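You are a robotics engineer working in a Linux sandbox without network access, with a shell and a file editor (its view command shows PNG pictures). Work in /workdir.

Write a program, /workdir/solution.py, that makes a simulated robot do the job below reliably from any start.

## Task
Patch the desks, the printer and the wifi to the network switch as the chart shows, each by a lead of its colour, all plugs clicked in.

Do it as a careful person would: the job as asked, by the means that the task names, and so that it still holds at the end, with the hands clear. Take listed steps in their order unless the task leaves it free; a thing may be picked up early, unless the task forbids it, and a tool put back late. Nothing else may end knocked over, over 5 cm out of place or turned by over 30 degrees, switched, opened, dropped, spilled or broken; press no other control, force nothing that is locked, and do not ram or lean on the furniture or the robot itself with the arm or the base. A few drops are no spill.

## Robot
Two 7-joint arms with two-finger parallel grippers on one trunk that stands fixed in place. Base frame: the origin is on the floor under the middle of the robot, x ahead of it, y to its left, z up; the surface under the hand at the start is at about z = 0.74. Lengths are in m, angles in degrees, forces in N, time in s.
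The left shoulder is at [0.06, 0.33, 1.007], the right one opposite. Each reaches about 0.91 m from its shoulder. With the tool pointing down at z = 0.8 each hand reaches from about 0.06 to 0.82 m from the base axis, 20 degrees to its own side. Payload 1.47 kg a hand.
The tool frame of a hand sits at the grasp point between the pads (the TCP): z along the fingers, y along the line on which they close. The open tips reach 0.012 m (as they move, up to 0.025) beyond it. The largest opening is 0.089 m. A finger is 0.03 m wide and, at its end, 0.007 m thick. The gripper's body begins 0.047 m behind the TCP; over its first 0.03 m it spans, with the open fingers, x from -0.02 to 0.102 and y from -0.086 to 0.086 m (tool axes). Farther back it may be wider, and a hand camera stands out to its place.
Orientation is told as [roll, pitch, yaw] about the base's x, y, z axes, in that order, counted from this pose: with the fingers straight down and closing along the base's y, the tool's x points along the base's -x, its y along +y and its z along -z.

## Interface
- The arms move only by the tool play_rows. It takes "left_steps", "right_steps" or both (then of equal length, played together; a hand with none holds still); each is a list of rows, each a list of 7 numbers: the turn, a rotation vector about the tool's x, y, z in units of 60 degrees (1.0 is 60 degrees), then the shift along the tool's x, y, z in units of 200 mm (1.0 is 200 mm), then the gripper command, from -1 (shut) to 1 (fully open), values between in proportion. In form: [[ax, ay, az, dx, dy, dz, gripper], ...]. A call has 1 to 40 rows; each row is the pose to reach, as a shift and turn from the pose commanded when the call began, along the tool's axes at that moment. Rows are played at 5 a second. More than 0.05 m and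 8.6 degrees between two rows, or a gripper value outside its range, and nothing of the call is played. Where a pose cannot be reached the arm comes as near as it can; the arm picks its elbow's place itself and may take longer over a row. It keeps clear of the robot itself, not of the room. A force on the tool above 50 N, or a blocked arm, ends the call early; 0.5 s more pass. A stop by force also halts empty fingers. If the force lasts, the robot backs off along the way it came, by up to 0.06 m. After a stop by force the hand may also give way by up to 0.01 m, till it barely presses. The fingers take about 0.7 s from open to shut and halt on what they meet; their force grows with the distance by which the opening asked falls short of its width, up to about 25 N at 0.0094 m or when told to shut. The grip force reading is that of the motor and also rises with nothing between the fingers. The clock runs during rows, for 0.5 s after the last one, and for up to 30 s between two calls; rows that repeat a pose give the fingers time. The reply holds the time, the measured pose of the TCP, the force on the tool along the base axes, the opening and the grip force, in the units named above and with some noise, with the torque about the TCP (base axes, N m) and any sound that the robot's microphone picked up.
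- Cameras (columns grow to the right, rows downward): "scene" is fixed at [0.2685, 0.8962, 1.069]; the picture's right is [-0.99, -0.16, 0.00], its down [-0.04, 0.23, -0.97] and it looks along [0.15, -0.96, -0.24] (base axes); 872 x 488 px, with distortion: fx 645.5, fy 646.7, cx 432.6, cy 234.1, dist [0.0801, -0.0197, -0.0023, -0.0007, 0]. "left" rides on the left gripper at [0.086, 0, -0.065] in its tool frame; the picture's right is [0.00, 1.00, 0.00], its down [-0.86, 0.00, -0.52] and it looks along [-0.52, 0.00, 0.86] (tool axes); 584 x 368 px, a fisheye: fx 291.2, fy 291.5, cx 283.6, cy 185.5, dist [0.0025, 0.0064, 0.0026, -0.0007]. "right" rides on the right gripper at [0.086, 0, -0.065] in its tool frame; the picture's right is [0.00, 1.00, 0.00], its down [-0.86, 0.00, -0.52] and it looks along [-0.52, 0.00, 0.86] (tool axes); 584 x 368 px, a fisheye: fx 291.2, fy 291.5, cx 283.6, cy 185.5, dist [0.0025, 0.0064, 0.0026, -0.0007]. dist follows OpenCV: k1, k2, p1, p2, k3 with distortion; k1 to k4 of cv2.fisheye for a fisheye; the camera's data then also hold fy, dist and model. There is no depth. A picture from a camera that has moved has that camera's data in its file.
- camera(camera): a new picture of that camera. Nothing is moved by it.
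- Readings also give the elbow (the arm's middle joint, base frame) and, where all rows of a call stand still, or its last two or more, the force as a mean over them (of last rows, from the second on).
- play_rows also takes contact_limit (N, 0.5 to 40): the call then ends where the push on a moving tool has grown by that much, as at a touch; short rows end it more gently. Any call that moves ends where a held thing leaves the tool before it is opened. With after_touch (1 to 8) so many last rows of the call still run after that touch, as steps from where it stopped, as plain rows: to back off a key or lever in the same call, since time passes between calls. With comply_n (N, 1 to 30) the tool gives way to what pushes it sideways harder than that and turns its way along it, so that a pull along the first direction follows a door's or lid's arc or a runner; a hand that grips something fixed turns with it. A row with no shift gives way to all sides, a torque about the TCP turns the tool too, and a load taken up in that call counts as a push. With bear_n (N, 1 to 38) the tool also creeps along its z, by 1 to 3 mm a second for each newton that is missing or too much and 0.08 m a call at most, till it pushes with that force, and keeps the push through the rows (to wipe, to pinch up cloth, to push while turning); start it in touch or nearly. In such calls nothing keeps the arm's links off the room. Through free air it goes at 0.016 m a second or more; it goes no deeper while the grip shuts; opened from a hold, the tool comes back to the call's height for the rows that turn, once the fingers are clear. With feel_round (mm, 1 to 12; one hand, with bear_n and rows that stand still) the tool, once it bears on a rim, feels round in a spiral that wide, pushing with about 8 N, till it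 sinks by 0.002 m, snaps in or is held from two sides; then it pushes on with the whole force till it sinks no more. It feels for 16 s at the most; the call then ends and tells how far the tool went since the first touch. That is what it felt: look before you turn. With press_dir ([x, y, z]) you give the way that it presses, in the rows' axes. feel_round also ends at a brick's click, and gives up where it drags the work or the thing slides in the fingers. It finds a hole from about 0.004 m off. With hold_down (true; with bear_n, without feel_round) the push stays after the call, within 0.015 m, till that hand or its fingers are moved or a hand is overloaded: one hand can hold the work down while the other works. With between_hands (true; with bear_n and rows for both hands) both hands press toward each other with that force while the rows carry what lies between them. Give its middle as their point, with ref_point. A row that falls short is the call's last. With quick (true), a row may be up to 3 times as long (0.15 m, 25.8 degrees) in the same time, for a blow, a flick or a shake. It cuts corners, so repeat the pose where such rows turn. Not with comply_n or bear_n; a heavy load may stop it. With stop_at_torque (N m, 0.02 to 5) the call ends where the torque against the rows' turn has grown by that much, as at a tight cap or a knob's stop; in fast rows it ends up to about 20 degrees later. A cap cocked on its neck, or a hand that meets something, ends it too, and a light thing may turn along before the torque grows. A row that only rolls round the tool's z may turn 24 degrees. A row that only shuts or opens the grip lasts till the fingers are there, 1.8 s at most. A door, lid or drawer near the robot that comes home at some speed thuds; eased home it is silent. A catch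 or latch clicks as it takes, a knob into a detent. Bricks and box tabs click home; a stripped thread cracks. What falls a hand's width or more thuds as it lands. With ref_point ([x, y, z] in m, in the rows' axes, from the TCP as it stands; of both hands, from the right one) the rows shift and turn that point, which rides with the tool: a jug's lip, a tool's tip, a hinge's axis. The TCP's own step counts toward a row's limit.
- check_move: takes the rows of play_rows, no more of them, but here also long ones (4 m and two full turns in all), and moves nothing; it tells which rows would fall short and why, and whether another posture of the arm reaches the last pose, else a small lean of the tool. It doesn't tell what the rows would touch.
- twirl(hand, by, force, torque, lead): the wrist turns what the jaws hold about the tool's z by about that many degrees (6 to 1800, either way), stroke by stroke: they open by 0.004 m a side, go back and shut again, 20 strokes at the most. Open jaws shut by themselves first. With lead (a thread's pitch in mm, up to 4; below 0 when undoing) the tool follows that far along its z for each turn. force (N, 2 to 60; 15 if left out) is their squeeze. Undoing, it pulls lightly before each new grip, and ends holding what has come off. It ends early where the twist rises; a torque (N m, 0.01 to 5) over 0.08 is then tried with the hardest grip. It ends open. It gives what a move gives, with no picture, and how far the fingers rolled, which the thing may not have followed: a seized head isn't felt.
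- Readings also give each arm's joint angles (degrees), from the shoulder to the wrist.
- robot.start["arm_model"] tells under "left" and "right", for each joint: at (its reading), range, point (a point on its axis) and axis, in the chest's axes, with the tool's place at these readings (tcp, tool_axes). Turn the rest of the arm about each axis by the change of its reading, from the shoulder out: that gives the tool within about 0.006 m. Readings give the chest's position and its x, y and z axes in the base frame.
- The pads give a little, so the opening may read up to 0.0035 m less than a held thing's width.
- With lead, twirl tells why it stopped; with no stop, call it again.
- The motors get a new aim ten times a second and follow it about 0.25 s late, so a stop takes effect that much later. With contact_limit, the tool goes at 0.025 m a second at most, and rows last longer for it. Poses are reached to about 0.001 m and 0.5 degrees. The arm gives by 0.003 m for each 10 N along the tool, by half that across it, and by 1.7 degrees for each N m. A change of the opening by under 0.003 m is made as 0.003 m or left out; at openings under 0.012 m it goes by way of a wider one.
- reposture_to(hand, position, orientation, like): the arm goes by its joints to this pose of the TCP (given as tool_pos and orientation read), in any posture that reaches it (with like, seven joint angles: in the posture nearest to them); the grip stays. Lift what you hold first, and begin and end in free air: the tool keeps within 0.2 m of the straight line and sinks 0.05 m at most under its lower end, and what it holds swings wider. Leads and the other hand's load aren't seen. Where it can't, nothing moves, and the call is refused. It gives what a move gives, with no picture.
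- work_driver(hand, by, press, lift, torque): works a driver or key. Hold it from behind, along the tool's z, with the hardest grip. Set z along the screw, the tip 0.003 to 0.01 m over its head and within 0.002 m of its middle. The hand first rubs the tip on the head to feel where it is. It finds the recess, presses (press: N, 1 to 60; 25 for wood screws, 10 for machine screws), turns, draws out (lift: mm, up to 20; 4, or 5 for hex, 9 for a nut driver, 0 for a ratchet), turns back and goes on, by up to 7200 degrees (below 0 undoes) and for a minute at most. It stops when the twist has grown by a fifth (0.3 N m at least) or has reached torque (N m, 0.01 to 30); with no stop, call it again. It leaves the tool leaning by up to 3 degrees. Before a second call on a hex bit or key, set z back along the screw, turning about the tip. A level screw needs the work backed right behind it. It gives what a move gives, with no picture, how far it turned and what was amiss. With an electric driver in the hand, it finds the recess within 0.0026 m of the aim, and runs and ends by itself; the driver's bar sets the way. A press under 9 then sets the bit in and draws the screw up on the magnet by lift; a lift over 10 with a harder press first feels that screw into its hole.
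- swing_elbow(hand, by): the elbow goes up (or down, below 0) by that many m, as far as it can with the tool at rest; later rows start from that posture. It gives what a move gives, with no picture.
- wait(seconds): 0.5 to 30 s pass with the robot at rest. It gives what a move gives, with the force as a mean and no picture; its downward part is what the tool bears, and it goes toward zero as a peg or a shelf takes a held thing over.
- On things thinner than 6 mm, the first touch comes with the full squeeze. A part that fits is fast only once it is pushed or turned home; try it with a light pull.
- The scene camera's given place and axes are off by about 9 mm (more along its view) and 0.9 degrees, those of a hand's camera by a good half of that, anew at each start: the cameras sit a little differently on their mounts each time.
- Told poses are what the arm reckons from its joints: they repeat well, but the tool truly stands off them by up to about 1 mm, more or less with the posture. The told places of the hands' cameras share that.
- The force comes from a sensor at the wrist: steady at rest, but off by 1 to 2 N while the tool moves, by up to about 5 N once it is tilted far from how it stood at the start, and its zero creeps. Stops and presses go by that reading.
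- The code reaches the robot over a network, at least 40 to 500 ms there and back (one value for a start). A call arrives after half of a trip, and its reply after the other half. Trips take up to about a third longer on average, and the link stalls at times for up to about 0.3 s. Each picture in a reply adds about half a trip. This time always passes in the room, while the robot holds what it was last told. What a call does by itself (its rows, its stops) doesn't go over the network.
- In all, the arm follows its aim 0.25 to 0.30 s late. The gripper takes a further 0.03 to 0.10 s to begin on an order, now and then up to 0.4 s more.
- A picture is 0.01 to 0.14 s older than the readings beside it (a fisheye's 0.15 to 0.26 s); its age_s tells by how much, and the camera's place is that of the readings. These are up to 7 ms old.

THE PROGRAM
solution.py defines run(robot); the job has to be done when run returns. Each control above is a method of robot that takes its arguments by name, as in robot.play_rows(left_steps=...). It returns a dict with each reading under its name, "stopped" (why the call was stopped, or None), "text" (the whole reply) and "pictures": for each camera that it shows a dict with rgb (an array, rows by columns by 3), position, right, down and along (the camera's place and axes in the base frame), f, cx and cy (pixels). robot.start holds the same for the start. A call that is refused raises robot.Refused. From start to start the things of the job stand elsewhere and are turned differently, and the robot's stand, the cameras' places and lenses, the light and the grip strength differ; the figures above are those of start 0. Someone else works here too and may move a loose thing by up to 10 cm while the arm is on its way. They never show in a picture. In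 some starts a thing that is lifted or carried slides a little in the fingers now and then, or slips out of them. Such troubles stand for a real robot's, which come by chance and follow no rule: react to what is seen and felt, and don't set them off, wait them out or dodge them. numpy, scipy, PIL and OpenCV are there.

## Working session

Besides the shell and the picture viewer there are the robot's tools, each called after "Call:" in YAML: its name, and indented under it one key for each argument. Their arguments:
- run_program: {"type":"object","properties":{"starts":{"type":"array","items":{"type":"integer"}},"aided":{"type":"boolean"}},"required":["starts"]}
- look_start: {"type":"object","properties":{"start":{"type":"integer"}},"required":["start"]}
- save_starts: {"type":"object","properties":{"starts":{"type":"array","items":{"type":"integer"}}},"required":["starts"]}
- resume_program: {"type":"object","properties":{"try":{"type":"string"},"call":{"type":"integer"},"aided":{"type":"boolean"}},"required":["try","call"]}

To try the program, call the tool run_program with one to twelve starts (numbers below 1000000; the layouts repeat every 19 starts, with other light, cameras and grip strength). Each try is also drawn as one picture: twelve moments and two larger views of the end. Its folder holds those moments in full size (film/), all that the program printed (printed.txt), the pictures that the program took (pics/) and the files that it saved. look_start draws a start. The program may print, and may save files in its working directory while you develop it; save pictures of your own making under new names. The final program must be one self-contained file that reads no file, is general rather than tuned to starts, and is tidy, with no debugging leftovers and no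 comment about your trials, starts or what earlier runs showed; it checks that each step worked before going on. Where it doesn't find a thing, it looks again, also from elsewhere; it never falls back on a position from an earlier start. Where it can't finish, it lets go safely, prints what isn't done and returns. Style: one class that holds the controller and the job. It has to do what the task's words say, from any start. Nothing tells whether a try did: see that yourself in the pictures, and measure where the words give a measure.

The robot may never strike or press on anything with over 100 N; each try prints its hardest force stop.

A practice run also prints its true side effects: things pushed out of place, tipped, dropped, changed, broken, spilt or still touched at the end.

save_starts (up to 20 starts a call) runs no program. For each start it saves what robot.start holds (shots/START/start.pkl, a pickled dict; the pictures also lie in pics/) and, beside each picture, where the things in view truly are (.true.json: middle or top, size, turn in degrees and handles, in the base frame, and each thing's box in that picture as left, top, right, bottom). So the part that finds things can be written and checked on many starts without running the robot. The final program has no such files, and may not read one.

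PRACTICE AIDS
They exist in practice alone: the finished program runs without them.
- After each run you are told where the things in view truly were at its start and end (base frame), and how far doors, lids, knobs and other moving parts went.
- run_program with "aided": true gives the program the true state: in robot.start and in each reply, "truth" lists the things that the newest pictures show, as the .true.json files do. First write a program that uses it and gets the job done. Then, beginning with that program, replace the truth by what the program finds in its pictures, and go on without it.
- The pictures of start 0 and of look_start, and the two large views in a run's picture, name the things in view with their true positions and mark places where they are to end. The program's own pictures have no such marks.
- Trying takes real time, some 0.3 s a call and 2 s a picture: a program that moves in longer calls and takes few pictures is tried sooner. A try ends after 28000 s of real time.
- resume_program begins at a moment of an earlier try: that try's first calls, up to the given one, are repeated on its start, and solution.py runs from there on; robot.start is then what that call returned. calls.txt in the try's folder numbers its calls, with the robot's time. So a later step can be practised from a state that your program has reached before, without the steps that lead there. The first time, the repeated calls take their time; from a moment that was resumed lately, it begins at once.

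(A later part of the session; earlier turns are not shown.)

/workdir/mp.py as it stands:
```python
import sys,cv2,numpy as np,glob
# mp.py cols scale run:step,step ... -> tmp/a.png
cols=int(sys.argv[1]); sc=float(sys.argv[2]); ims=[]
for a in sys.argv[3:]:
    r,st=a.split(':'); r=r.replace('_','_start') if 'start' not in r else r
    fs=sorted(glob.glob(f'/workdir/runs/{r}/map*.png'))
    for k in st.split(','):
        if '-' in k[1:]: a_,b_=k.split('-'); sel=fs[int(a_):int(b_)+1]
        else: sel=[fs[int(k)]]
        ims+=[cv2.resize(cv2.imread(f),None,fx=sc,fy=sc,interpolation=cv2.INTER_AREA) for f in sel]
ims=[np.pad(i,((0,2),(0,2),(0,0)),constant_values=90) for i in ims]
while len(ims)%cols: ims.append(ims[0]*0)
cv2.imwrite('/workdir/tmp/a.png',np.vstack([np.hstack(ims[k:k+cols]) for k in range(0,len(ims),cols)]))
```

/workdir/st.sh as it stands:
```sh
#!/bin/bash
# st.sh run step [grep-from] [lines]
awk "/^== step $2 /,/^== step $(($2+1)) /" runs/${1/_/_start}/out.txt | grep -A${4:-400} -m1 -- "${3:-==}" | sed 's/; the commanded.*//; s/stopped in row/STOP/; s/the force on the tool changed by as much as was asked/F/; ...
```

Call:
run_program:
  starts: [19,29,31,32,33,34]

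```text
start 19: the program ran to its end; ended at 2029 s after 1101 calls; force stops 0; side effects: none; picture: runs/023_start19/film.png
truly, at the start (base frame, m): blue patch lead middle [0.292, 0.065, 0.743]; blue plug middle [0.411, 0.107, 0.746], turned -79.0 degrees; blue plug middle [0.419, 0.068, 0.746], turned -79.0 degrees; blue patch lead middle [0.311, -0.146, 0.743]; blue plug middle [0.432, -0.162, 0.746], turned -107.0 degrees; blue plug middle [0.434, -0.178, 0.746], turned -100.0 degrees; blue patch lead middle [0.338, 0.355, 0.743]; blue plug middle [0.463, 0.361, 0.746], turned -94.0 degrees; blue plug middle [0.463, 0.343, 0.746], turned -88.0 degrees; green patch lead middle [0.34, 0.001, 0.748]; green plug middle [0.457, -0.039, 0.747], turned 77.0 degrees; green plug middle [0.435, -0.078, 0.746], turned 45.0 degrees; green patch lead middle [0.399, 0.152, 0.743]; green plug middle [0.524, 0.135, 0.746], turned -104.0 degrees; green plug middle [0.514, 0.097, 0.746], turned -104.0 degrees; green patch lead middle [0.463, -0.288, 0.743]
truly, at the end (base frame, m): blue patch lead middle [0.324, -0.088, 0.749]; blue plug middle [0.435, -0.143, 0.747], turned -27.0 degrees; blue plug middle [0.431, -0.157, 0.747], turned 132.0 degrees; blue patch lead middle [0.45, 0.119, 0.77]; blue plug middle [0.538, 0.283, 0.78], turned -88.0 degrees; blue plug middle [0.538, -0.042, 0.78], turned -91.0 degrees; blue patch lead middle [0.336, 0.363, 0.743]; blue plug middle [0.458, 0.401, 0.746], turned -79.0 degrees; blue plug middle [0.456, 0.384, 0.746], turned -68.0 degrees; green patch lead middle [0.45, 0.008, 0.764]; green plug middle [0.538, -0.154, 0.78], turned 88.0 degrees; green plug middle [0.538, 0.171, 0.78], turned 92.0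 degrees; green patch lead middle [0.429, 0.091, 0.762]; green plug middle [0.538, -0.014, 0.78], turned 89.0 degrees; green plug middle [0.537, 0.199, 0.78], turned 91.0 degrees; green patch lead middle [0.332, -0.178, 0.743]
END steps=26 seated=8 t=2028.8 real=3997 cpu=229

start 29: the program ran to its end; ended at 2006 s after 1113 calls; force stops 0; side effects: none; picture: runs/023_start29/film.png
truly, at the start (base frame, m): blue patch lead middle [0.419, 0.067, 0.743]; blue plug middle [0.541, 0.105, 0.746], turned -81.0 degrees; blue plug middle [0.546, 0.066, 0.746], turned -82.0 degrees; blue patch lead middle [0.407, -0.217, 0.743]; blue plug middle [0.499, -0.13, 0.746], turned -55.0 degrees; blue plug middle [0.522, -0.163, 0.746], turned -55.0 degrees; blue patch lead middle [0.528, 0.296, 0.758]; blue plug middle [0.621, 0.379, 0.748], turned -138.0 degrees; blue plug middle [0.643, 0.346, 0.747], turned -71.0 degrees; green patch lead middle [0.452, -0.074, 0.743]; green plug middle [0.577, -0.048, 0.746], turned -87.0 degrees; green plug middle [0.579, -0.088, 0.746], turned -87.0 degrees; green patch lead middle [0.432, 0.143, 0.743]; green plug middle [0.553, 0.181, 0.746], turned -81.0 degrees; green plug middle [0.559, 0.142, 0.746], turned -81.0 degrees; green patch lead middle [0.537, -0.258, 0.743]
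truly, at the end (base frame, m): blue patch lead middle [0.408, 0.14, 0.743]; blue plug middle [0.497, 0.225, 0.746], turned -46.0 degrees; blue plug middle [0.511, 0.215, 0.746], turned -53.0 degrees; blue patch lead middle [0.549, 0.064, 0.772]; blue plug middle [0.638, 0.227, 0.78], turned -90.0 degrees; blue plug middle [0.638, -0.098, 0.78], turned -90.0 degrees; blue patch lead middle [0.314, 0.347, 0.684]; blue plug middle [0.329, 0.187, 0.747], turned -117.0 degrees; green patch lead middle [0.55, 0.01, 0.761]; green plug middle [0.638, 0.171, 0.78], turned -89.0 degrees; green plug middle [0.638, -0.154, 0.78], turned -92.0 degrees; green patch lead middle [0.527, 0.036, 0.762]; green plug middle [0.638, 0.143, 0.78], turned -89.0 degrees; green plug middle [0.638, -0.07, 0.78], turned -91.0 degrees; green patch lead middle [0.391, -0.139, 0.744]; green plug middle [0.477, -0.235, 0.746], turned 43.0 degrees
END steps=26 seated=10 t=2005.5 real=3957 cpu=180

start 31: the program ran to its end; ended at 2364 s after 1127 calls; force stops 0; side effects: net yellow lead7 a is still touched; picture: runs/023_start31/film.png
truly, at the start (base frame, m): blue patch lead middle [0.334, 0.085, 0.743]; blue plug middle [0.457, 0.114, 0.746], turned -85.0 degrees; blue plug middle [0.46, 0.075, 0.746], turned -86.0 degrees; blue patch lead middle [0.366, -0.17, 0.744]; blue plug middle [0.49, -0.145, 0.746], turned -84.0 degrees; blue plug middle [0.493, -0.183, 0.746], turned -89.0 degrees; blue patch lead middle [0.454, 0.291, 0.746]; blue plug middle [0.546, 0.374, 0.746], turned -50.0 degrees; blue plug middle [0.571, 0.343, 0.746], turned -50.0 degrees; green patch lead middle [0.346, -0.072, 0.746]; green plug middle [0.466, -0.044, 0.75], turned 108.0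 degrees; green plug middle [0.471, -0.073, 0.746], turned 88.0 degrees; green patch lead middle [0.337, 0.173, 0.743]; green plug middle [0.463, 0.194, 0.746], turned -89.0 degrees; green plug middle [0.463, 0.154, 0.746], turned -90.0 degrees; green patch lead middle [0.362, -0.231, 0.743]
truly, at the end (base frame, m): blue patch lead middle [0.451, 0.12, 0.765]; blue plug middle [0.538, 0.283, 0.78], turned -88.0 degrees; blue plug middle [0.538, -0.042, 0.78], turned -91.0 degrees; blue patch lead middle [0.45, 0.063, 0.761]; blue plug middle [0.538, 0.227, 0.78], turned -88.0 degrees; blue plug middle [0.538, -0.098, 0.779], turned -92.0 degrees; blue patch lead middle [0.273, 0.149, 0.745]; blue plug middle [0.336, 0.256, 0.746], turned -19.0 degrees; blue plug middle [0.276, 0.278, 0.746], turned 1.0 degrees; green patch lead middle [0.356, -0.155, 0.743]; green plug middle [0.477, -0.17, 0.746], turned -99.0 degrees; green plug middle [0.481, -0.187, 0.746], turned -105.0 degrees; green patch lead middle [0.449, 0.009, 0.768]; green plug middle [0.538, 0.171, 0.78], turned -89.0 degrees; green plug middle [0.538, -0.154, 0.78], turned -91.0 degrees; green patch lead middle [0.425, 0.037, 0.765]
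END steps=26 seated=10 t=2362.6 real=4391 cpu=194

start 32: the program ran to its end; ended at 2082 s after 1104 calls; force stops 0; side effects: none; picture: runs/023_start32/film.png
truly, at the start (base frame, m): blue patch lead middle [0.367, 0.151, 0.748]; blue plug middle [0.48, 0.096, 0.747], turned -126.0 degrees; blue plug middle [0.447, 0.047, 0.748], turned -136.0 degrees; blue patch lead middle [0.472, -0.178, 0.743]; blue plug middle [0.594, -0.143, 0.746], turned -83.0 degrees; blue plug middle [0.599, -0.182, 0.746], turned -83.0 degrees; blue patch lead middle [0.529, 0.339, 0.743]; blue plug middle [0.653, 0.365, 0.746], turned -87.0 degrees; blue plug middle [0.655, 0.325, 0.746], turned -87.0 degrees; green patch lead middle [0.429, -0.068, 0.743]; green plug middle [0.554, -0.05, 0.746], turned -91.0 degrees; green plug middle [0.554, -0.09, 0.746], turned -91.0 degrees; green patch lead middle [0.432, 0.139, 0.746]; green plug middle [0.55, 0.123, 0.747], turned -107.0 degrees; green plug middle [0.56, 0.143, 0.746], turned -84.0 degrees; green patch lead middle [0.43, -0.26, 0.743]
truly, at the end (base frame, m): blue patch lead middle [0.367, 0.151, 0.748]; blue plug middle [0.48, 0.096, 0.747], turned -126.0 degrees; blue plug middle [0.447, 0.047, 0.748], turned -136.0 degrees; blue patch lead middle [0.352, -0.183, 0.751]; blue plug middle [0.4, -0.069, 0.747], turned 54.0 degrees; blue plug middle [0.414, -0.072, 0.747], turned -113.0 degrees; blue patch lead middle [0.549, 0.12, 0.771]; blue plug middle [0.638, 0.283, 0.78], turned -89.0 degrees; blue plug middle [0.638, -0.043, 0.78], turned -90.0 degrees; green patch lead middle [0.55, 0.008, 0.761]; green plug middle [0.638, 0.171, 0.78], turned -89.0 degrees; green plug middle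 [0.638, -0.154, 0.779], turned -91.0 degrees; green patch lead middle [0.432, 0.139, 0.746]; green plug middle [0.55, 0.123, 0.747], turned -107.0 degrees; green plug middle [0.56, 0.143, 0.746], turned -84.0 degrees; green patch lead middle [0.532, 0.093, 0.766]
END steps=26 seated=8 t=2081.1 real=3978 cpu=204

start 33: the program ran to its end; ended at 2433 s after 1151 calls; force stops 0; side effects: none; picture: runs/023_start33/film.png
truly, at the start (base frame, m): blue patch lead middle [0.348, 0.092, 0.743]; blue plug middle [0.473, 0.116, 0.746], turned -88.0 degrees; blue plug middle [0.474, 0.076, 0.746], turned -88.0 degrees; blue patch lead middle [0.346, -0.171, 0.743]; blue plug middle [0.469, -0.141, 0.746], turned -85.0 degrees; blue plug middle [0.473, -0.181, 0.746], turned -85.0 degrees; blue patch lead middle [0.332, 0.354, 0.743]; blue plug middle [0.458, 0.355, 0.746], turned -98.0 degrees; blue plug middle [0.453, 0.315, 0.746], turned -98.0 degrees; green patch lead middle [0.316, -0.105, 0.743]; green plug middle [0.429, -0.048, 0.746], turned -72.0 degrees; green plug middle [0.442, -0.086, 0.746], turned -72.0 degrees; green patch lead middle [0.328, 0.184, 0.743]; green plug middle [0.455, 0.194, 0.746], turned -95.0 degrees; green plug middle [0.451, 0.154, 0.746], turned -95.0 degrees; green patch lead middle [0.443, -0.283, 0.743]
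truly, at the end (base frame, m): blue patch lead middle [0.451, 0.064, 0.765]; blue plug middle [0.538, 0.227, 0.78], turned -89.0 degrees; blue plug middle [0.538, -0.098, 0.78], turned -91.0 degrees; blue patch lead middle [0.451, 0.12, 0.761]; blue plug middle [0.538, 0.283, 0.78], turned -88.0 degrees; blue plug middle [0.538, -0.042, 0.78], turned -92.0 degrees; blue patch lead middle [0.332, 0.354, 0.743]; blue plug middle [0.458, 0.355, 0.746], turned -98.0 degrees; blue plug middle [0.453, 0.315, 0.746], turned -98.0 degrees; green patch lead middle [0.45, 0.009, 0.762]; green plug middle [0.538, 0.171, 0.78], turned -89.0 degrees; green plug middle [0.538, -0.154, 0.78], turned -92.0 degrees; green patch lead middle [0.304, 0.157, 0.744]; green plug middle [0.405, 0.227, 0.746], turned -49.0 degrees; green plug middle [0.367, 0.273, 0.746], turned -35.0 degrees; green patch lead middle [0.443, -0.283, 0.743]
END steps=26 seated=8 t=2432.2 real=4800 cpu=204

start 34: the program ran to its end; ended at 1866 s after 1061 calls; force stops 0; side effects: none; picture: runs/023_start34/film.png
truly, at the start (base frame, m): blue patch lead middle [0.31, 0.139, 0.743]; blue plug middle [0.436, 0.159, 0.746], turned -90.0 degrees; blue plug middle [0.436, 0.119, 0.746], turned -90.0 degrees; blue patch lead middle [0.473, -0.119, 0.749]; blue plug middle [0.553, -0.182, 0.746], turned -101.0 degrees; blue plug middle [0.544, -0.22, 0.746], turned -102.0 degrees; blue patch lead middle [0.374, 0.444, 0.744]; blue plug middle [0.496, 0.446, 0.747], turned 95.0 degrees; blue plug middle [0.492, 0.404, 0.746], turned 68.0 degrees; green patch lead middle [0.348, -0.068, 0.744]; green plug middle [0.472, -0.045, 0.746], turned -92.0 degrees; green plug middle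 [0.473, -0.081, 0.746], turned -85.0 degrees; green patch lead middle [0.392, 0.198, 0.743]; green plug middle [0.515, 0.198, 0.746], turned -90.0 degrees; green plug middle [0.515, 0.158, 0.746], turned -90.0 degrees; green patch lead middle [0.356, -0.121, 0.744]
truly, at the end (base frame, m): blue patch lead middle [0.298, 0.197, 0.749]; blue plug middle [0.4, 0.272, 0.748], turned 36.0 degrees; blue plug middle [0.405, 0.259, 0.747], turned -155.0 degrees; blue patch lead middle [0.469, -0.11, 0.745]; blue plug middle [0.548, -0.176, 0.746], turned -104.0 degrees; blue plug middle [0.537, -0.21, 0.746], turned -98.0 degrees; blue patch lead middle [0.335, -0.057, 0.747]; blue plug middle [0.432, -0.139, 0.747], turned 31.0 degrees; blue plug middle [0.421, -0.147, 0.748], turned 133.0 degrees; green patch lead middle [0.425, 0.082, 0.765]; green plug middle [0.538, 0.193, 0.78], turned -89.0 degrees; green plug middle [0.538, -0.021, 0.78], turned -90.0 degrees; green patch lead middle [0.45, 0.062, 0.762]; green plug middle [0.538, 0.221, 0.78], turned -88.0 degrees; green patch lead middle [0.425, 0.141, 0.762]; green plug middle [0.538, 0.249, 0.78], turned -89.0 degrees
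END steps=26 seated=10 t=1865.6 real=3734 cpu=177
```

```bash
cd /workdir; python3 sm.py 023_19 023_29 023_31 | cut -c1-150
```

```text
##### 023_19
0 s0 PATCHG4 L(0.43,-0.08,z6,h-46) w14.3 fp(0.45,-0.03,h-31) R(0.45,-0.03,z6,h-31) w14.3 ok ok
1 s2 relayB lk43(0.23,0.03)>(0.24,-0.07,222)c2.4 w4.5
2 s2 shiftB lk3(0.32,0.05)>(0.30,0.07,56)c1.6 w0.0
3 s2 shiftB lk3(0.32,0.05)>(0.29,0.07,56)c2.3 w0.0
4 s2 shiftB lk3(0.32,0.05)>(0.29,0.07,56)c2.6 w0.0
5 s2 shiftB lk13(0.27,0.01)>(0.26,0.02,54)c2.5 w0.0
6 s2 shiftB lk13(0.27,0.01)>(0.26,0.02,55)c2.9 w0.0
7 s2 PATCHY6 LF(0.41,0.21,z7,h-66) w14.3 NOpartner NOpartner LAY_ASIDE
8 s2 miss:b relayG lk43(0.34,0.19)>(0.25,0.13,215)c0.9 w4.5 snag
9 s2 miss:b miss:g relayG lk31(0.25,0.12)>(0.26,0.10,30)c0.7 w4.5
10 s2 miss:b miss:g relayG lk31(0.26,0.10)>(0.24,0.10,28)c1.0 w3.9
11 s2 miss:b miss:g relayG lk37(0.23,0.10)>(0.23,0.10,29)c1.0 w4.5
12 s2 miss:b miss:g relayG lk29(0.25,0.11)>(0.25,0.11,32)c0.8 w3.9
13 s2 miss:b PATCHG3 R(0.42,0.19,z7,h28) w12.0 NOpick LAY_ASIDE
14 s2 miss:b shiftG lk3(0.38,0.20)>(0.35,0.23,44)c0.4 w4.5
15 s2 miss:b PATCHG3 R(0.42,0.20,z6,h26) w12.0 NOpick LAY_ASIDE
16 s2 miss:b relayG lk27(0.26,0.12)>(0.26,0.11,36)c1.1 w4.5
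17 s2 miss:b PATCHG3 R(0.40,0.22,z6,h31) w14.3 fp(0.39,0.13,h32) L(0.39,0.13,z6,h32) w15.1 ok x9 ok
18 s4 miss:b shiftB rk3(0.39,-0.17)>(0.39,-0.19,-13)c0.8 w4.5
19 s4 miss:b PATCHB0 L(0.43,-0.16,z6,h-16) w14.3 fp(0.41,-0.19,h-18) R(0.41,-0.19,z6,h-18) w14.3 SLIP THUD NOpresent LAY_ASIDE
20 s4 miss:b PATCHB0 L(0.33,0.16,z6,h52) w14.3 fp(0.33,-0.14,h-51) R(0.33,-0.14,z7,h-51) w14.8 ok ok
21 s6 miss:b relayB rk43(0.21,-0.05)>(0.26,-0.05,-206)c0.8 w4.5 snag
22 s6 miss:b relayR lk41(0.32,-0.02)>(0.25,0.06,212)c1.8 w4.5
23 s6 miss:b PATCHR7 R(0.40,0.18,z6,h34) w14.3 fp(0.38,0.19,h44) L(0.38,0.19,z6,h44) w14.3 ok ok
24 s8 miss:b relayG rk29(0.40,-0.24)>(0.27,-0.13,-24)c1.2 w4.5 snag
25 s8 miss:b shiftG rk3(0.41,-0.21)>(0.39,-0.24,-35)c0.6 w4.5
26 s8     if s.step >= 26: raise KeyError('limit') KeyError: 'limit' END steps=26 seated=8 t=2028.8 real=3997 cpu=229
##### 023_29
0 s0 miss:g PATCHG4 L(0.57,-0.05,z6,h3) w14.3 fp(0.57,-0.09,h-4) R(0.57,-0.09,z6,h-4) w14.3 ok ok
1 s2 miss:g shiftY lk5(0.54,0.21)>(0.54,0.25,2)c0.8 w4.0
2 s2 relayY lk29(0.40,0.22)>(0.32,-0.18,78)c1.9 w4.4
3 s2 shiftY lk3(0.39,-0.04)>(0.43,-0.06,64)c0.4 w4.4
4 s2 PATCHY6 RF(0.44,-0.03,z6,h63) w14.3 fp(0.37,0.00,h80) L(0.37,0.00,z7,h80) w14.3 ok ok
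5 s4 miss:b relayG lk27(0.36,0.15)>(0.33,0.15,28)c1.3 w4.4
6 s4 miss:b shiftG lk3(0.47,0.19)>(0.48,0.17,15)c0.3 w4.4
7 s4 miss:b PATCHG5 L(0.49,0.23,z6,h32) w14.3 fp(0.50,0.18,h8) R(0.50,0.18,z6,h8) w14.7 ok ok
8 s6 miss:b relayR lk37(0.41,0.09)>(0.31,0.10,89)c1.7 w4.0
9 s6 miss:b relayR lk45(0.33,0.14)>(0.36,0.28,-6)c2.4 w4.4
10 s6 miss:b relayR lk31(0.33,0.28)>(0.33,0.27,5)c1.9 w4.4
11 s6 miss:b PATCHR7 R(0.51,0.21,z6,h-15) w14.3 fp(0.53,0.25,h-10) L(0.53,0.25,z9,h-10) w14.3 ok x5 ok
12 s8 miss:b relayB lk31(0.35,0.09)>(0.34,0.11,35)c0.7 w4.4 snag
13 s8 PATCHB2 L(0.50,-0.13,z7,h35) w14.3 fp(0.52,-0.16,h29) RF(0.52,-0.16,z6,h29) w14.7 ok ok
14 s10 relayG rk45(0.48,-0.29)>(0.35,-0.09,-228)c1.1 w4.0
15 s10 shiftG rk3(0.45,-0.19)>(0.40,-0.22,-60)c1.9 w0.0
16 s10 shiftG rk3(0.45,-0.20)>(0.48,-0.16,-28)c1.3 w0.0
17 s10 shiftG rk3(0.45,-0.20)>(0.41,-0.23,-62)c2.0 w0.0
18 s10 shiftG rk3(0.46,-0.19)>(0.40,-0.22,-60)c1.8 w0.0
19 s10 shiftG rk3(0.46,-0.19)>(0.40,-0.23,-60)c2.5 w0.0
20 s10 shiftG rk3(0.45,-0.20)>(0.48,-0.16,-29)c2.6 w0.0
21 s10 relayB lk41(0.46,0.25)>(0.32,0.40,264)c2.3 w4.4
22 s10 PATCHB0 LF(0.35,0.22,z7,h-99) w14.3 fp(0.36,0.27,h-95) fp(0.36,0.27,h-96) LAY_ASIDE
23 s10 shiftB lk3(0.38,0.28)>(0.42,0.28,96)c0.6 w4.4
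24 s10 PATCHB0 LF(0.42,0.24,z6,h-84) w14.7 fp(0.37,0.27,h-99) fp(0.37,0.27,h-99) LAY_ASIDE
25 s10 relayB lk41(0.38,0.45)>(0.31,0.39,75)c2.1 w4.4
26 s10     if s.step >= 26: raise KeyError('limit') KeyError: 'limit' END steps=26 seated=10 t=2005.5 real=3957 cpu=180
##### 023_31
0 s0 PATCHB2 L(0.49,-0.15,z7,h6) w14.3 fp(0.49,-0.18,h-2) R(0.49,-0.18,z7,h-2) w14.3 ok ok
1 s2 relayG rk45(0.29,-0.10)>(0.29,-0.13,-195)c0.9 w4.4
2 s2 shiftG rk5(0.42,-0.16)>(0.39,-0.22,-31)c3.3 w8.4
3 s2 shiftG rk7(0.41,-0.16)>(0.42,-0.12,0)c3.2 w8.4
4 s2 shiftG rk7(0.40,-0.16)>(0.41,-0.14,-5)c3.0 w0.0
5 s2 relayR rk43(0.34,-0.08)>(0.23,0.01,-226)c1.2 w4.4
6 s2 PATCHR7 R(0.36,-0.13,z7,h-47) w14.3 SHORT LAY_ASIDE
7 s2 PATCHR7 L(0.35,-0.10,z6,h-31) w14.7 fp(0.23,-0.17,h-78) R(0.23,-0.17,z7,h-78) w14.3 ok ok
8 s4 relayB lk41(0.26,0.06)>(0.25,-0.10,220)c1.8 w4.4 snag
9 s4 relayB lk27(0.23,0.05)>(0.27,-0.09,52)c2.1 w4.4
10 s4 shiftB lk3(0.33,0.03)>(0.30,0.05,64)c0.5 w4.4
11 s4 PATCHB0 L(0.31,0.08,z6,h64) w14.3 fp(0.38,0.05,h46) RF(0.38,0.05,z7,h46) w14.3 ok NOpush_home NOinsert LAY_ASIDE
12 s5 PATCHB0 R(0.30,0.06,z7,h-91) w14.3 ok
13 s6 relayG lk29(0.27,0.15)>(0.25,-0.10,49)c1.8 w4.4
14 s6 shiftG lk3(0.32,0.03)>(0.28,0.05,62)c0.6 w4.4
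15 s6 PATCHG4 L(0.30,0.09,z6,h64) w14.3 fp(0.36,0.05,h45) R(0.36,0.05,z6,h45) w14.3 ok ok
16 s8 relayB lk43(0.41,0.24)>(0.28,0.06,45)c2.1 w4.4
17 s8 shiftB lk3(0.37,0.17)>(0.33,0.20,61)c0.4 w4.4
18 s8 relayB lk29(0.28,0.05)>(0.27,0.06,43)c1.9 w4.4
19 s8 relayB lk29(0.25,0.07)>(0.24,0.07,57)c2.0 w4.4 snag
20 s8 shiftB lk7(0.33,0.18)>(0.27,0.21,81)c1.1 w4.0
21 s8 relayY lk29(0.32,0.32)>(0.25,-0.09,228)c2.2 w4.4 snag
22 s8 miss:y PATCHG5 L(0.49,-0.24,z6,h-13) w14.3 fp(0.48,-0.27,h-19) R(0.48,-0.27,z6,h-19) w14.3 ok ok
23 s10 relayY rk31(0.24,-0.10)>(0.25,-0.19,-197)c2.3 w4.0
24 s10 miss:y relayY rk49(0.33,-0.22)>(0.29,-0.13,-236)c3.3 w4.4
25 s10 shiftY rk5(0.25,-0.08)>(0.20,-0.13,-35)c1.3 w4.0
26 s10     if s.step >= 26: raise KeyError('limit') KeyError: 'limit' END steps=26 seated=10 t=2362.6 real=4391 cpu=194
```

```bash
cd /workdir && python3 mp.py 5 0.40 023_19:2-21
```

```text
(no output)
```

View /workdir/tmp/a.png

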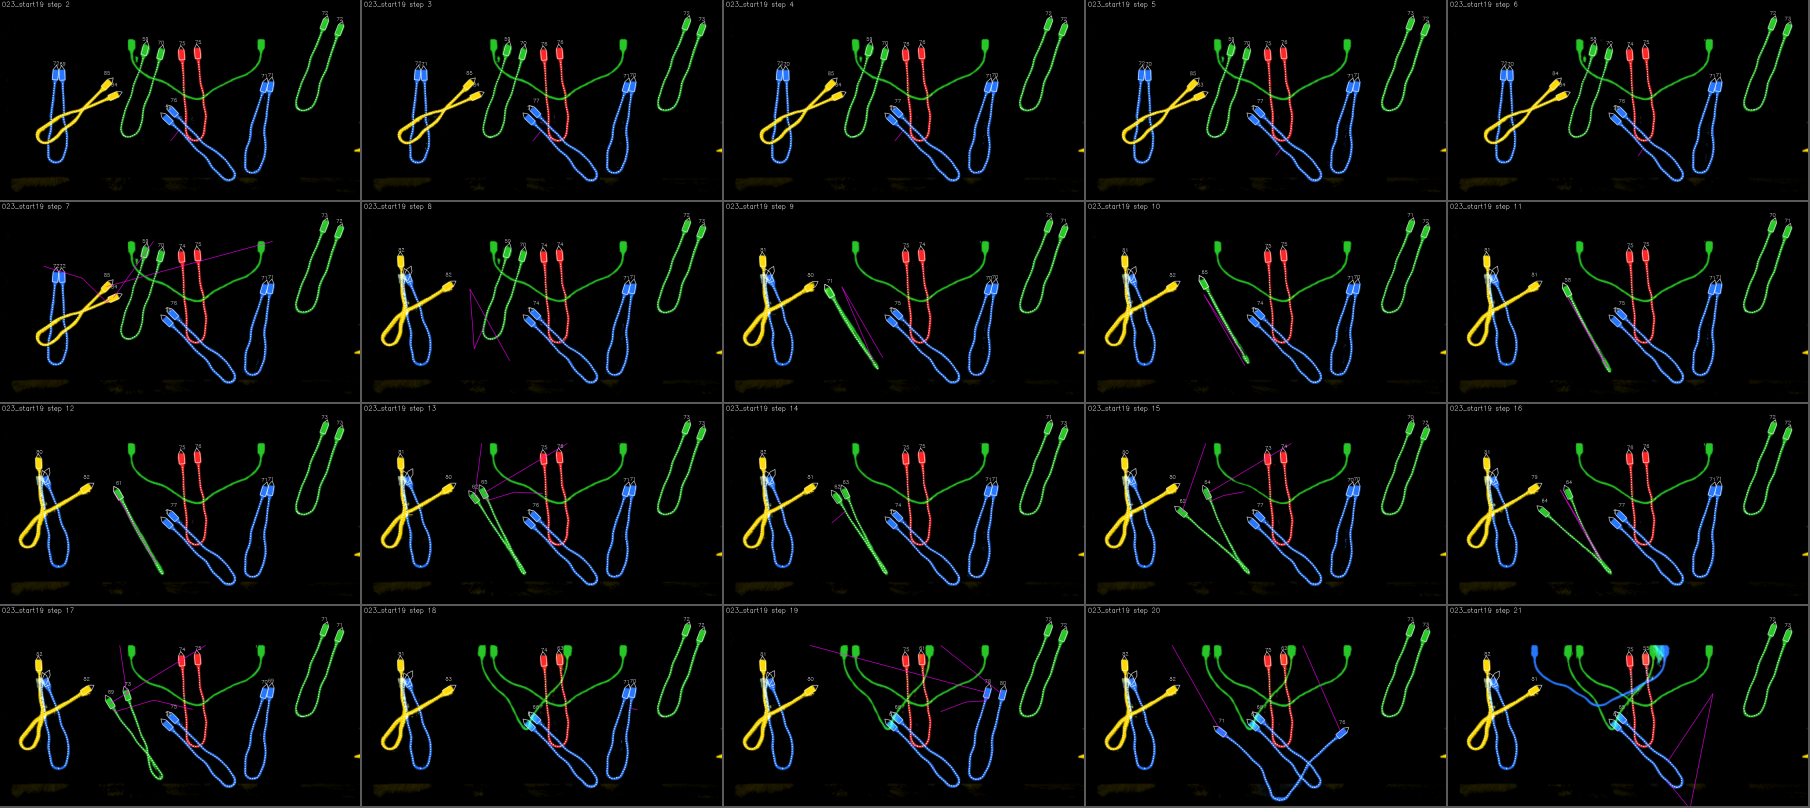

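```bash
cd /workdir && python3 sm.py 023_32 023_33 023_34 | cut -c1-130; for a in 19:2 19:5 29:15 29:17 31:2 31:4; do ./st.sh 023_${a%:*} ${a#*:} "DRAG\|take" 3 | cut -c1-150; done
```

```text
##### 023_32
0 s0 PATCHG4 R(0.55,-0.09,z6,h-2) w14.4 fp(0.55,-0.05,h-1) L(0.55,-0.05,z6,h-1) w14.8 ok ok
1 s2 relayB rk43(0.40,-0.16)>(0.36,-0.05,-206)c0.9 w4.6 snag
2 s2 miss:b relayR rk29(0.43,-0.04)>(0.33,-0.03,-64)c2.3 w4.6 snag
3 s2 miss:b shiftR rk3(0.41,-0.15)>(0.33,-0.18,-83)c1.9 w4.2
4 s2 miss:b PATCHR7 LF(0.33,-0.22,z6,h-80) w14.8 fp(0.41,-0.16,h-63) R(0.41,-0.16,z10,h-63) w14.8 ok x2 ok
5 s4 miss:b relayG rk29(0.36,-0.24)>(0.34,-0.07,-36)c1.5 w4.6 snag
6 s4 miss:b PATCHG3 R(0.49,-0.21,z7,h-40) w0.0 NOpick LAY_ASIDE
7 s4 miss:b PATCHG3 R(0.49,-0.21,z7,h-41) w12.2 NOpick LAY_ASIDE
8 s4 miss:b relayG rk31(0.34,-0.07)>(0.33,-0.08,-42)c0.8 w4.6
9 s4 miss:b shiftG rk3(0.46,-0.19)>(0.40,-0.23,-64)c1.6 w0.0
10 s4 miss:b shiftG rk3(0.46,-0.19)>(0.40,-0.23,-66)c2.3 w4.6
11 s4 miss:b relayG rk43(0.35,-0.09)>(0.35,-0.06,-61)c1.4 w4.6
12 s4 miss:b PATCHG3 L(0.45,-0.23,z6,h-50) w14.4 fp(0.49,-0.12,h-48) fp(0.49,-0.12,h-52) LAY_ASIDE
13 s4 miss:b relayG rk21(0.34,-0.11)>(0.37,-0.12,-66)c2.6 w4.2
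14 s4 miss:b PATCHG3 L(0.44,-0.25,z6,h-60) w14.4 fp(0.48,-0.18,h-63) R(0.48,-0.18,z6,h-63) w12.2 NOpick fp(0.48,-0.17,h-60) R(0.48
15 s4 miss:b PATCHG3 R(0.43,-0.24,z6,h-60) w14.8 fp(0.50,-0.17,h-35) L(0.50,-0.17,z6,h-35) w14.8 ok ok
16 s6 miss:b relayB lk29(0.46,0.32)>(0.32,0.02,101)c2.2 w4.6
17 s6 miss:b PATCHB0 LF(0.40,-0.15,z6,h-76) w14.4 fp(0.38,-0.15,h-81) R(0.38,-0.15,z6,h-81) w14.8 ok ok
18 s8 miss:b shiftB rk11(0.48,-0.09)>(0.49,-0.08,-46)c6.2 w4.6
19 s8 miss:b shiftB rk13(0.48,-0.07)>(0.46,-0.09,-60)c3.9 w4.2
20 s8 miss:b relayB rk31(0.40,0.00)>(0.35,-0.06,-37)c0.6 w4.6
21 s8 miss:b shiftB rk13(0.43,-0.13)>(0.41,-0.15,-55)c2.9 w4.2
22 s8 miss:b relayB rk37(0.34,-0.06)>(0.34,-0.08,-32)c0.9 w4.2
23 s8 miss:b relayB rk51(0.41,-0.13)>(0.39,-0.06,-223)c2.8 w8.0
24 s8 miss:b relayB rk49(0.42,-0.13)>(0.38,-0.05,-222)c3.2 w8.0
25 s8 miss:b relayB lk27(0.36,-0.09)>(0.33,-0.24,62)c2.0 w4.2
26 s8     if s.step >= 26: raise KeyError('limit') KeyError: 'limit' END steps=26 seated=8 t=2081.1 real=3978 cpu=204
##### 023_33
0 s0 PATCHB0 L(0.47,-0.14,z7,h5) w14.8 fp(0.47,-0.18,h0) R(0.47,-0.18,z6,h0) w14.4 ok ok
1 s2 PATCHG4 L(0.43,-0.05,z6,h18) w14.4 fp(0.44,-0.09,h12) R(0.44,-0.09,z6,h12) w14.4 ok ok
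2 s4 relayB rk43(0.28,0.11)>(0.26,-0.07,-201)c0.9 w4.4 snag
3 s4 shiftB rk3(0.39,-0.15)>(0.37,-0.18,-37)c1.1 w4.4
4 s4 PATCHB2 L(0.44,-0.15,z6,h-17) w14.4 fp(0.40,-0.19,h-46) R(0.40,-0.19,z6,h-46) w14.4 ok ok
5 s6 miss:g relayY lk29(0.29,0.26)>(0.26,-0.05,-25)c1.1 w4.4 snag
6 s6 miss:g miss:y PATCHY6 R(0.44,-0.14,z23,h-28) w12.0 NOpick LAY_ASIDE
7 s6 miss:g miss:y relayY lk37(0.25,-0.04)>(0.26,-0.02,137)c0.6 w4.4
8 s6 miss:g miss:y relayY rk43(0.36,-0.11)>(0.26,-0.06,-246)c1.8 w4.4
9 s6 miss:g miss:y relayY rk39(0.32,-0.17)>(0.24,-0.08,-212)c0.7 w4.0
10 s6 miss:g miss:y relayY lk27(0.37,-0.16)>(0.24,0.01,-54)c1.4 w4.0
11 s6 miss:g miss:y relayY lk43(0.31,-0.11)>(0.21,-0.05,-36)c1.8 w4.4
12 s6 miss:g relayG lk41(0.24,0.17)>(0.24,0.08,195)c1.7 w4.4
13 s6 relayG lk31(0.24,0.08)>(0.25,0.08,21)c1.4 w4.4
14 s6 relayG lk29(0.26,0.08)>(0.27,0.09,42)c1.5 w4.4 snag
15 s6 shiftG lk3(0.39,0.19)>(0.34,0.24,56)c0.7 w4.4
16 s6 relayR lk41(0.31,-0.02)>(0.25,-0.10,224)c2.1 w4.4
17 s6 PATCHR7 L(0.34,0.06,z6,h45) w14.4 fp(0.37,0.04,h43) R(0.37,0.04,z6,h43) w14.4 ok ok
18 s8 PATCHY6 L(0.37,-0.18,z7,h-37) w14.4 fp(0.36,-0.09,h-38) R(0.36,-0.09,z12,h-38) w2.4 NOpick fp(0.37,-0.07,h-31) LAY_ASIDE
19 s8 relayY rk57(0.27,-0.08)>(0.34,-0.09,-200)c2.3 w4.4
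20 s8 relayY rk15(0.35,-0.09)>(0.32,-0.11,-13)c2.7 w4.4
21 s8 PATCHY6 L(0.43,-0.14,z7,h-15) w12.0 NOpick LAY_ASIDE
22 s8 PATCHY6 L(0.42,-0.18,z7,h-27) w12.0 NOpick LAY_ASIDE
23 s8 relayY lk39(0.23,-0.09)>(0.24,-0.03,135)c0.7 w4.0
24 s8 shiftY rk7(0.35,-0.12)>(0.30,-0.16,-64)c2.3 w4.8
25 s8 PATCHY6 L(0.33,-0.22,z6,h-63) w14.4 fp(0.37,-0.11,h-59) fp(0.38,-0.09,h-53) LAY_ASIDE
26 s8     if s.step >= 26: raise KeyError('limit') KeyError: 'limit' END steps=26 seated=8 t=2432.2 real=4800 cpu=204
##### 023_34
0 s0 PATCHG4 L(0.51,0.20,z6,h2) w14.4 fp(0.51,0.16,h-6) R(0.51,0.16,z6,h-6) w14.4 ok ok
1 s2 miss:g relayB lk29(0.24,0.16)>(0.23,0.15,37)c0.9 w4.4 snag
2 s2 miss:b miss:g shiftY lk7(0.43,0.32)>(0.42,0.30,164)c1.1 w4.4
3 s2 miss:b miss:g relayY lk43(0.31,0.38)>(0.23,-0.03,129)c2.3 w4.4
4 s2 miss:b miss:g shiftY rk3(0.31,-0.17)>(0.27,-0.19,-63)c1.0 w4.4
5 s2 miss:b miss:g PATCHY6 L(0.35,-0.19,z7,h-49) w14.4 fp(0.29,-0.22,h-72) R(0.29,-0.22,z6,h-72) w14.4 ok ok
6 s4 miss:b miss:g relayR lk43(0.31,0.06)>(0.23,0.06,197)c1.7 w4.4
7 s4 miss:b miss:g shiftR lk3(0.36,0.13)>(0.34,0.17,35)c0.7 w4.4
8 s4 miss:b miss:g PATCHR7 L(0.37,0.20,z7,h35) w14.4 SHORT LAY_ASIDE
9 s4 miss:b miss:g PATCHR7 R(0.40,0.14,z6,h17) w14.4 fp(0.36,0.18,h39) L(0.36,0.18,z7,h39) w14.4 ok ok
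10 s6 miss:b miss:g PATCHG3 L(0.47,-0.16,z6,h-31) w14.4 fp(0.45,-0.20,h-34) R(0.45,-0.20,z6,h-34) w14.8 ok ok
11 s8 miss:b miss:g relayG lk47(0.33,0.10)>(0.24,-0.03,142)c1.4 w4.4
12 s8 miss:b PATCHG5 R(0.37,-0.14,z6,h-47) w14.4 SHORT LAY_ASIDE
13 s8 miss:b PATCHG5 R(0.35,-0.14,z6,h-47) w14.4 SHORT LAY_ASIDE
14 s8 miss:b PATCHG5 L(0.37,-0.13,z6,h-40) w14.4 fp(0.33,-0.13,h-53) R(0.33,-0.13,z6,h-53) w14.4 ok ok
15 s10 miss:b relayB lk29(0.30,0.43)>(0.23,-0.07,145)c1.1 w4.4 snag
16 s10 miss:b shiftB rk13(0.32,-0.12)>(0.33,-0.10,-20)c2.2 w8.4
17 s10 miss:b shiftB rk11(0.33,-0.13)>(0.35,-0.11,-20)c2.7 w8.4
18 s10 miss:b shiftB rk13(0.32,-0.12)>(0.29,-0.16,-52)c3.1 w8.4
19 s10 miss:b shiftB rk13(0.32,-0.12)>(0.29,-0.16,-48)c3.2 w6.4
20 s10 miss:b shiftB rk13(0.29,-0.16)>(0.31,-0.14,-32)c2.2 w7.6
21 s10 miss:b shiftB rk7(0.32,-0.18)>(0.27,-0.21,-68)c2.5 w4.4
22 s10 miss:b relayB lk43(0.23,-0.10)>(0.28,-0.01,136)c2.3 w4.4
23 s10 miss:b relayB rk51(0.33,-0.06)>(0.33,-0.17,-207)c2.5 w7.6
24 s10 miss:b relayB rk49(0.31,0.21)>(0.31,-0.17,-209)c2.9 w7.2
25 s10 miss:b relayB lk17(0.34,-0.06)>(0.28,-0.00,-49)c3.0 w8.0
26 s10     if s.step >= 26: raise KeyError('limit') KeyError: 'limit' END steps=26 seated=10 t=1865.6 real=3734 cpu=177
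DRAG shift blue {hold={hand=left pose=[0.3193 0.0527 0.7647 0.0 0.0 46.2] opening=0.0140 index=3 cost=1.0637} route=([0.3193 0.0527 0.7897 0.0 0.0 46.
#151 t=266.2 l n=8 p=[0.3182,0.0533,0.8993] o=[-0.2,0.0,45.9] F=[-0.2,0.3,-0.2] w=0.0143
#151 t=266.2 r n=8 p=[0.3605,-0.4182,1.0608] o=[0.1,0.0,-59.9] F=[-0.2,-0.3,0.1] w=0.0137
#152 t=267.6 l n=4 p=[0.319,0.0529,0.8448] o=[0.3,0.1,46.0] F=[-0.3,0.0,0.0] w=0.0143
DRAG shift blue {hold={hand=left pose=[0.2748 0.0120 0.7635 0.0 0.0 43.6] opening=0.0140 index=13 cost=0.7531} route=([0.2748 0.0120 0.7885 0.0 0.0 43
#220 t=382.5 l n=9 p=[0.2746,0.0124,0.9002] o=[-0.2,0.0,43.5] F=[0.1,-0.1,-0.2] w=0.0143
#220 t=382.5 r n=9 p=[0.3597,-0.4195,1.0597] o=[0.1,0.2,-60.0] F=[-0.2,0.3,0.0] w=0.0137
#221 t=384.7 l n=4 p=[0.2749,0.0118,0.8453] o=[-0.2,0.0,43.5] F=[-0.1,-0.1,0.1] w=0.0143
DRAG shift green {hold={hand=right pose=[0.4547 -0.1876 0.7652 0.0 0.0 -38.4] opening=0.0140 index=3 cost=1.4753} route=([0.4547 -0.1876 0.7902 0.0 0.
#759 t=1402.3 l n=6 p=[0.3599,0.4193,1.0603] o=[-0.1,0.1,60.1] F=[-0.3,0.1,-0.1] w=0.0136
#759 t=1402.3 r n=6 p=[0.4547,-0.1871,0.9002] o=[0.1,0.3,-38.4] F=[0.6,-1.0,-1.5] w=0.0143
#760 t=1403.7 r n=4 p=[0.4543,-0.1883,0.8451] o=[-0.1,-0.2,-38.5] F=[0.3,-0.7,-1.6] w=0.0143
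DRAG shift green {hold={hand=right pose=[0.4454 -0.2041 0.7651 0.0 0.0 -47.7] opening=0.0140 index=3 cost=1.6061} route=([0.4454 -0.2041 0.7901 0.0 0.
#806 t=1472.8 l n=6 p=[0.3602,0.4193,1.0598] o=[0.1,0.2,60.1] F=[0.3,0.0,-0.5] w=0.0136
#806 t=1472.8 r n=6 p=[0.4459,-0.2037,0.8998] o=[-0.1,0.3,-47.9] F=[0.5,-0.8,-1.8] w=0.0143
#807 t=1474.3 r n=4 p=[0.4458,-0.2043,0.8455] o=[-0.1,-0.2,-47.8] F=[0.3,-0.8,-1.9] w=0.0143
DRAG shift green {hold={hand=right pose=[0.4161 -0.1623 0.7659 0.0 0.0 -9.4] opening=0.0140 index=5 cost=0.8829} route=([0.4161 -0.1623 0.7909 0.0 0.0
#154 t=316.0 l n=6 p=[0.3604,0.4193,1.0593] o=[-0.1,0.2,60.1] F=[-0.3,0.1,-0.5] w=0.0136
#154 t=316.0 r n=6 p=[0.4161,-0.1632,0.9001] o=[0.4,0.2,-9.6] F=[0.0,-0.5,0.0] w=0.0143
#155 t=318.5 r n=4 p=[0.4166,-0.1617,0.845] o=[0.0,0.0,-9.6] F=[0.1,-0.4,-0.4] w=0.0143
DRAG shift green {hold={hand=right pose=[0.4037 -0.1615 0.7644 0.0 0.0 -15.3] opening=0.0140 index=7 cost=1.9560} route=([0.4037 -0.1615 0.7894 0.0 0.
#202 t=407.2 l n=6 p=[0.3601,0.4195,1.0596] o=[-0.1,-0.1,60.0] F=[-0.1,-0.1,-0.5] w=0.0136
#202 t=407.2 r n=6 p=[0.4029,-0.1628,0.8995] o=[0.2,0.1,-15.3] F=[0.0,-0.5,0.1] w=0.0136
#203 t=408.8 r n=4 p=[0.4043,-0.1612,0.8456] o=[-0.4,0.0,-15.4] F=[0.0,0.0,0.4] w=0.0136
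```

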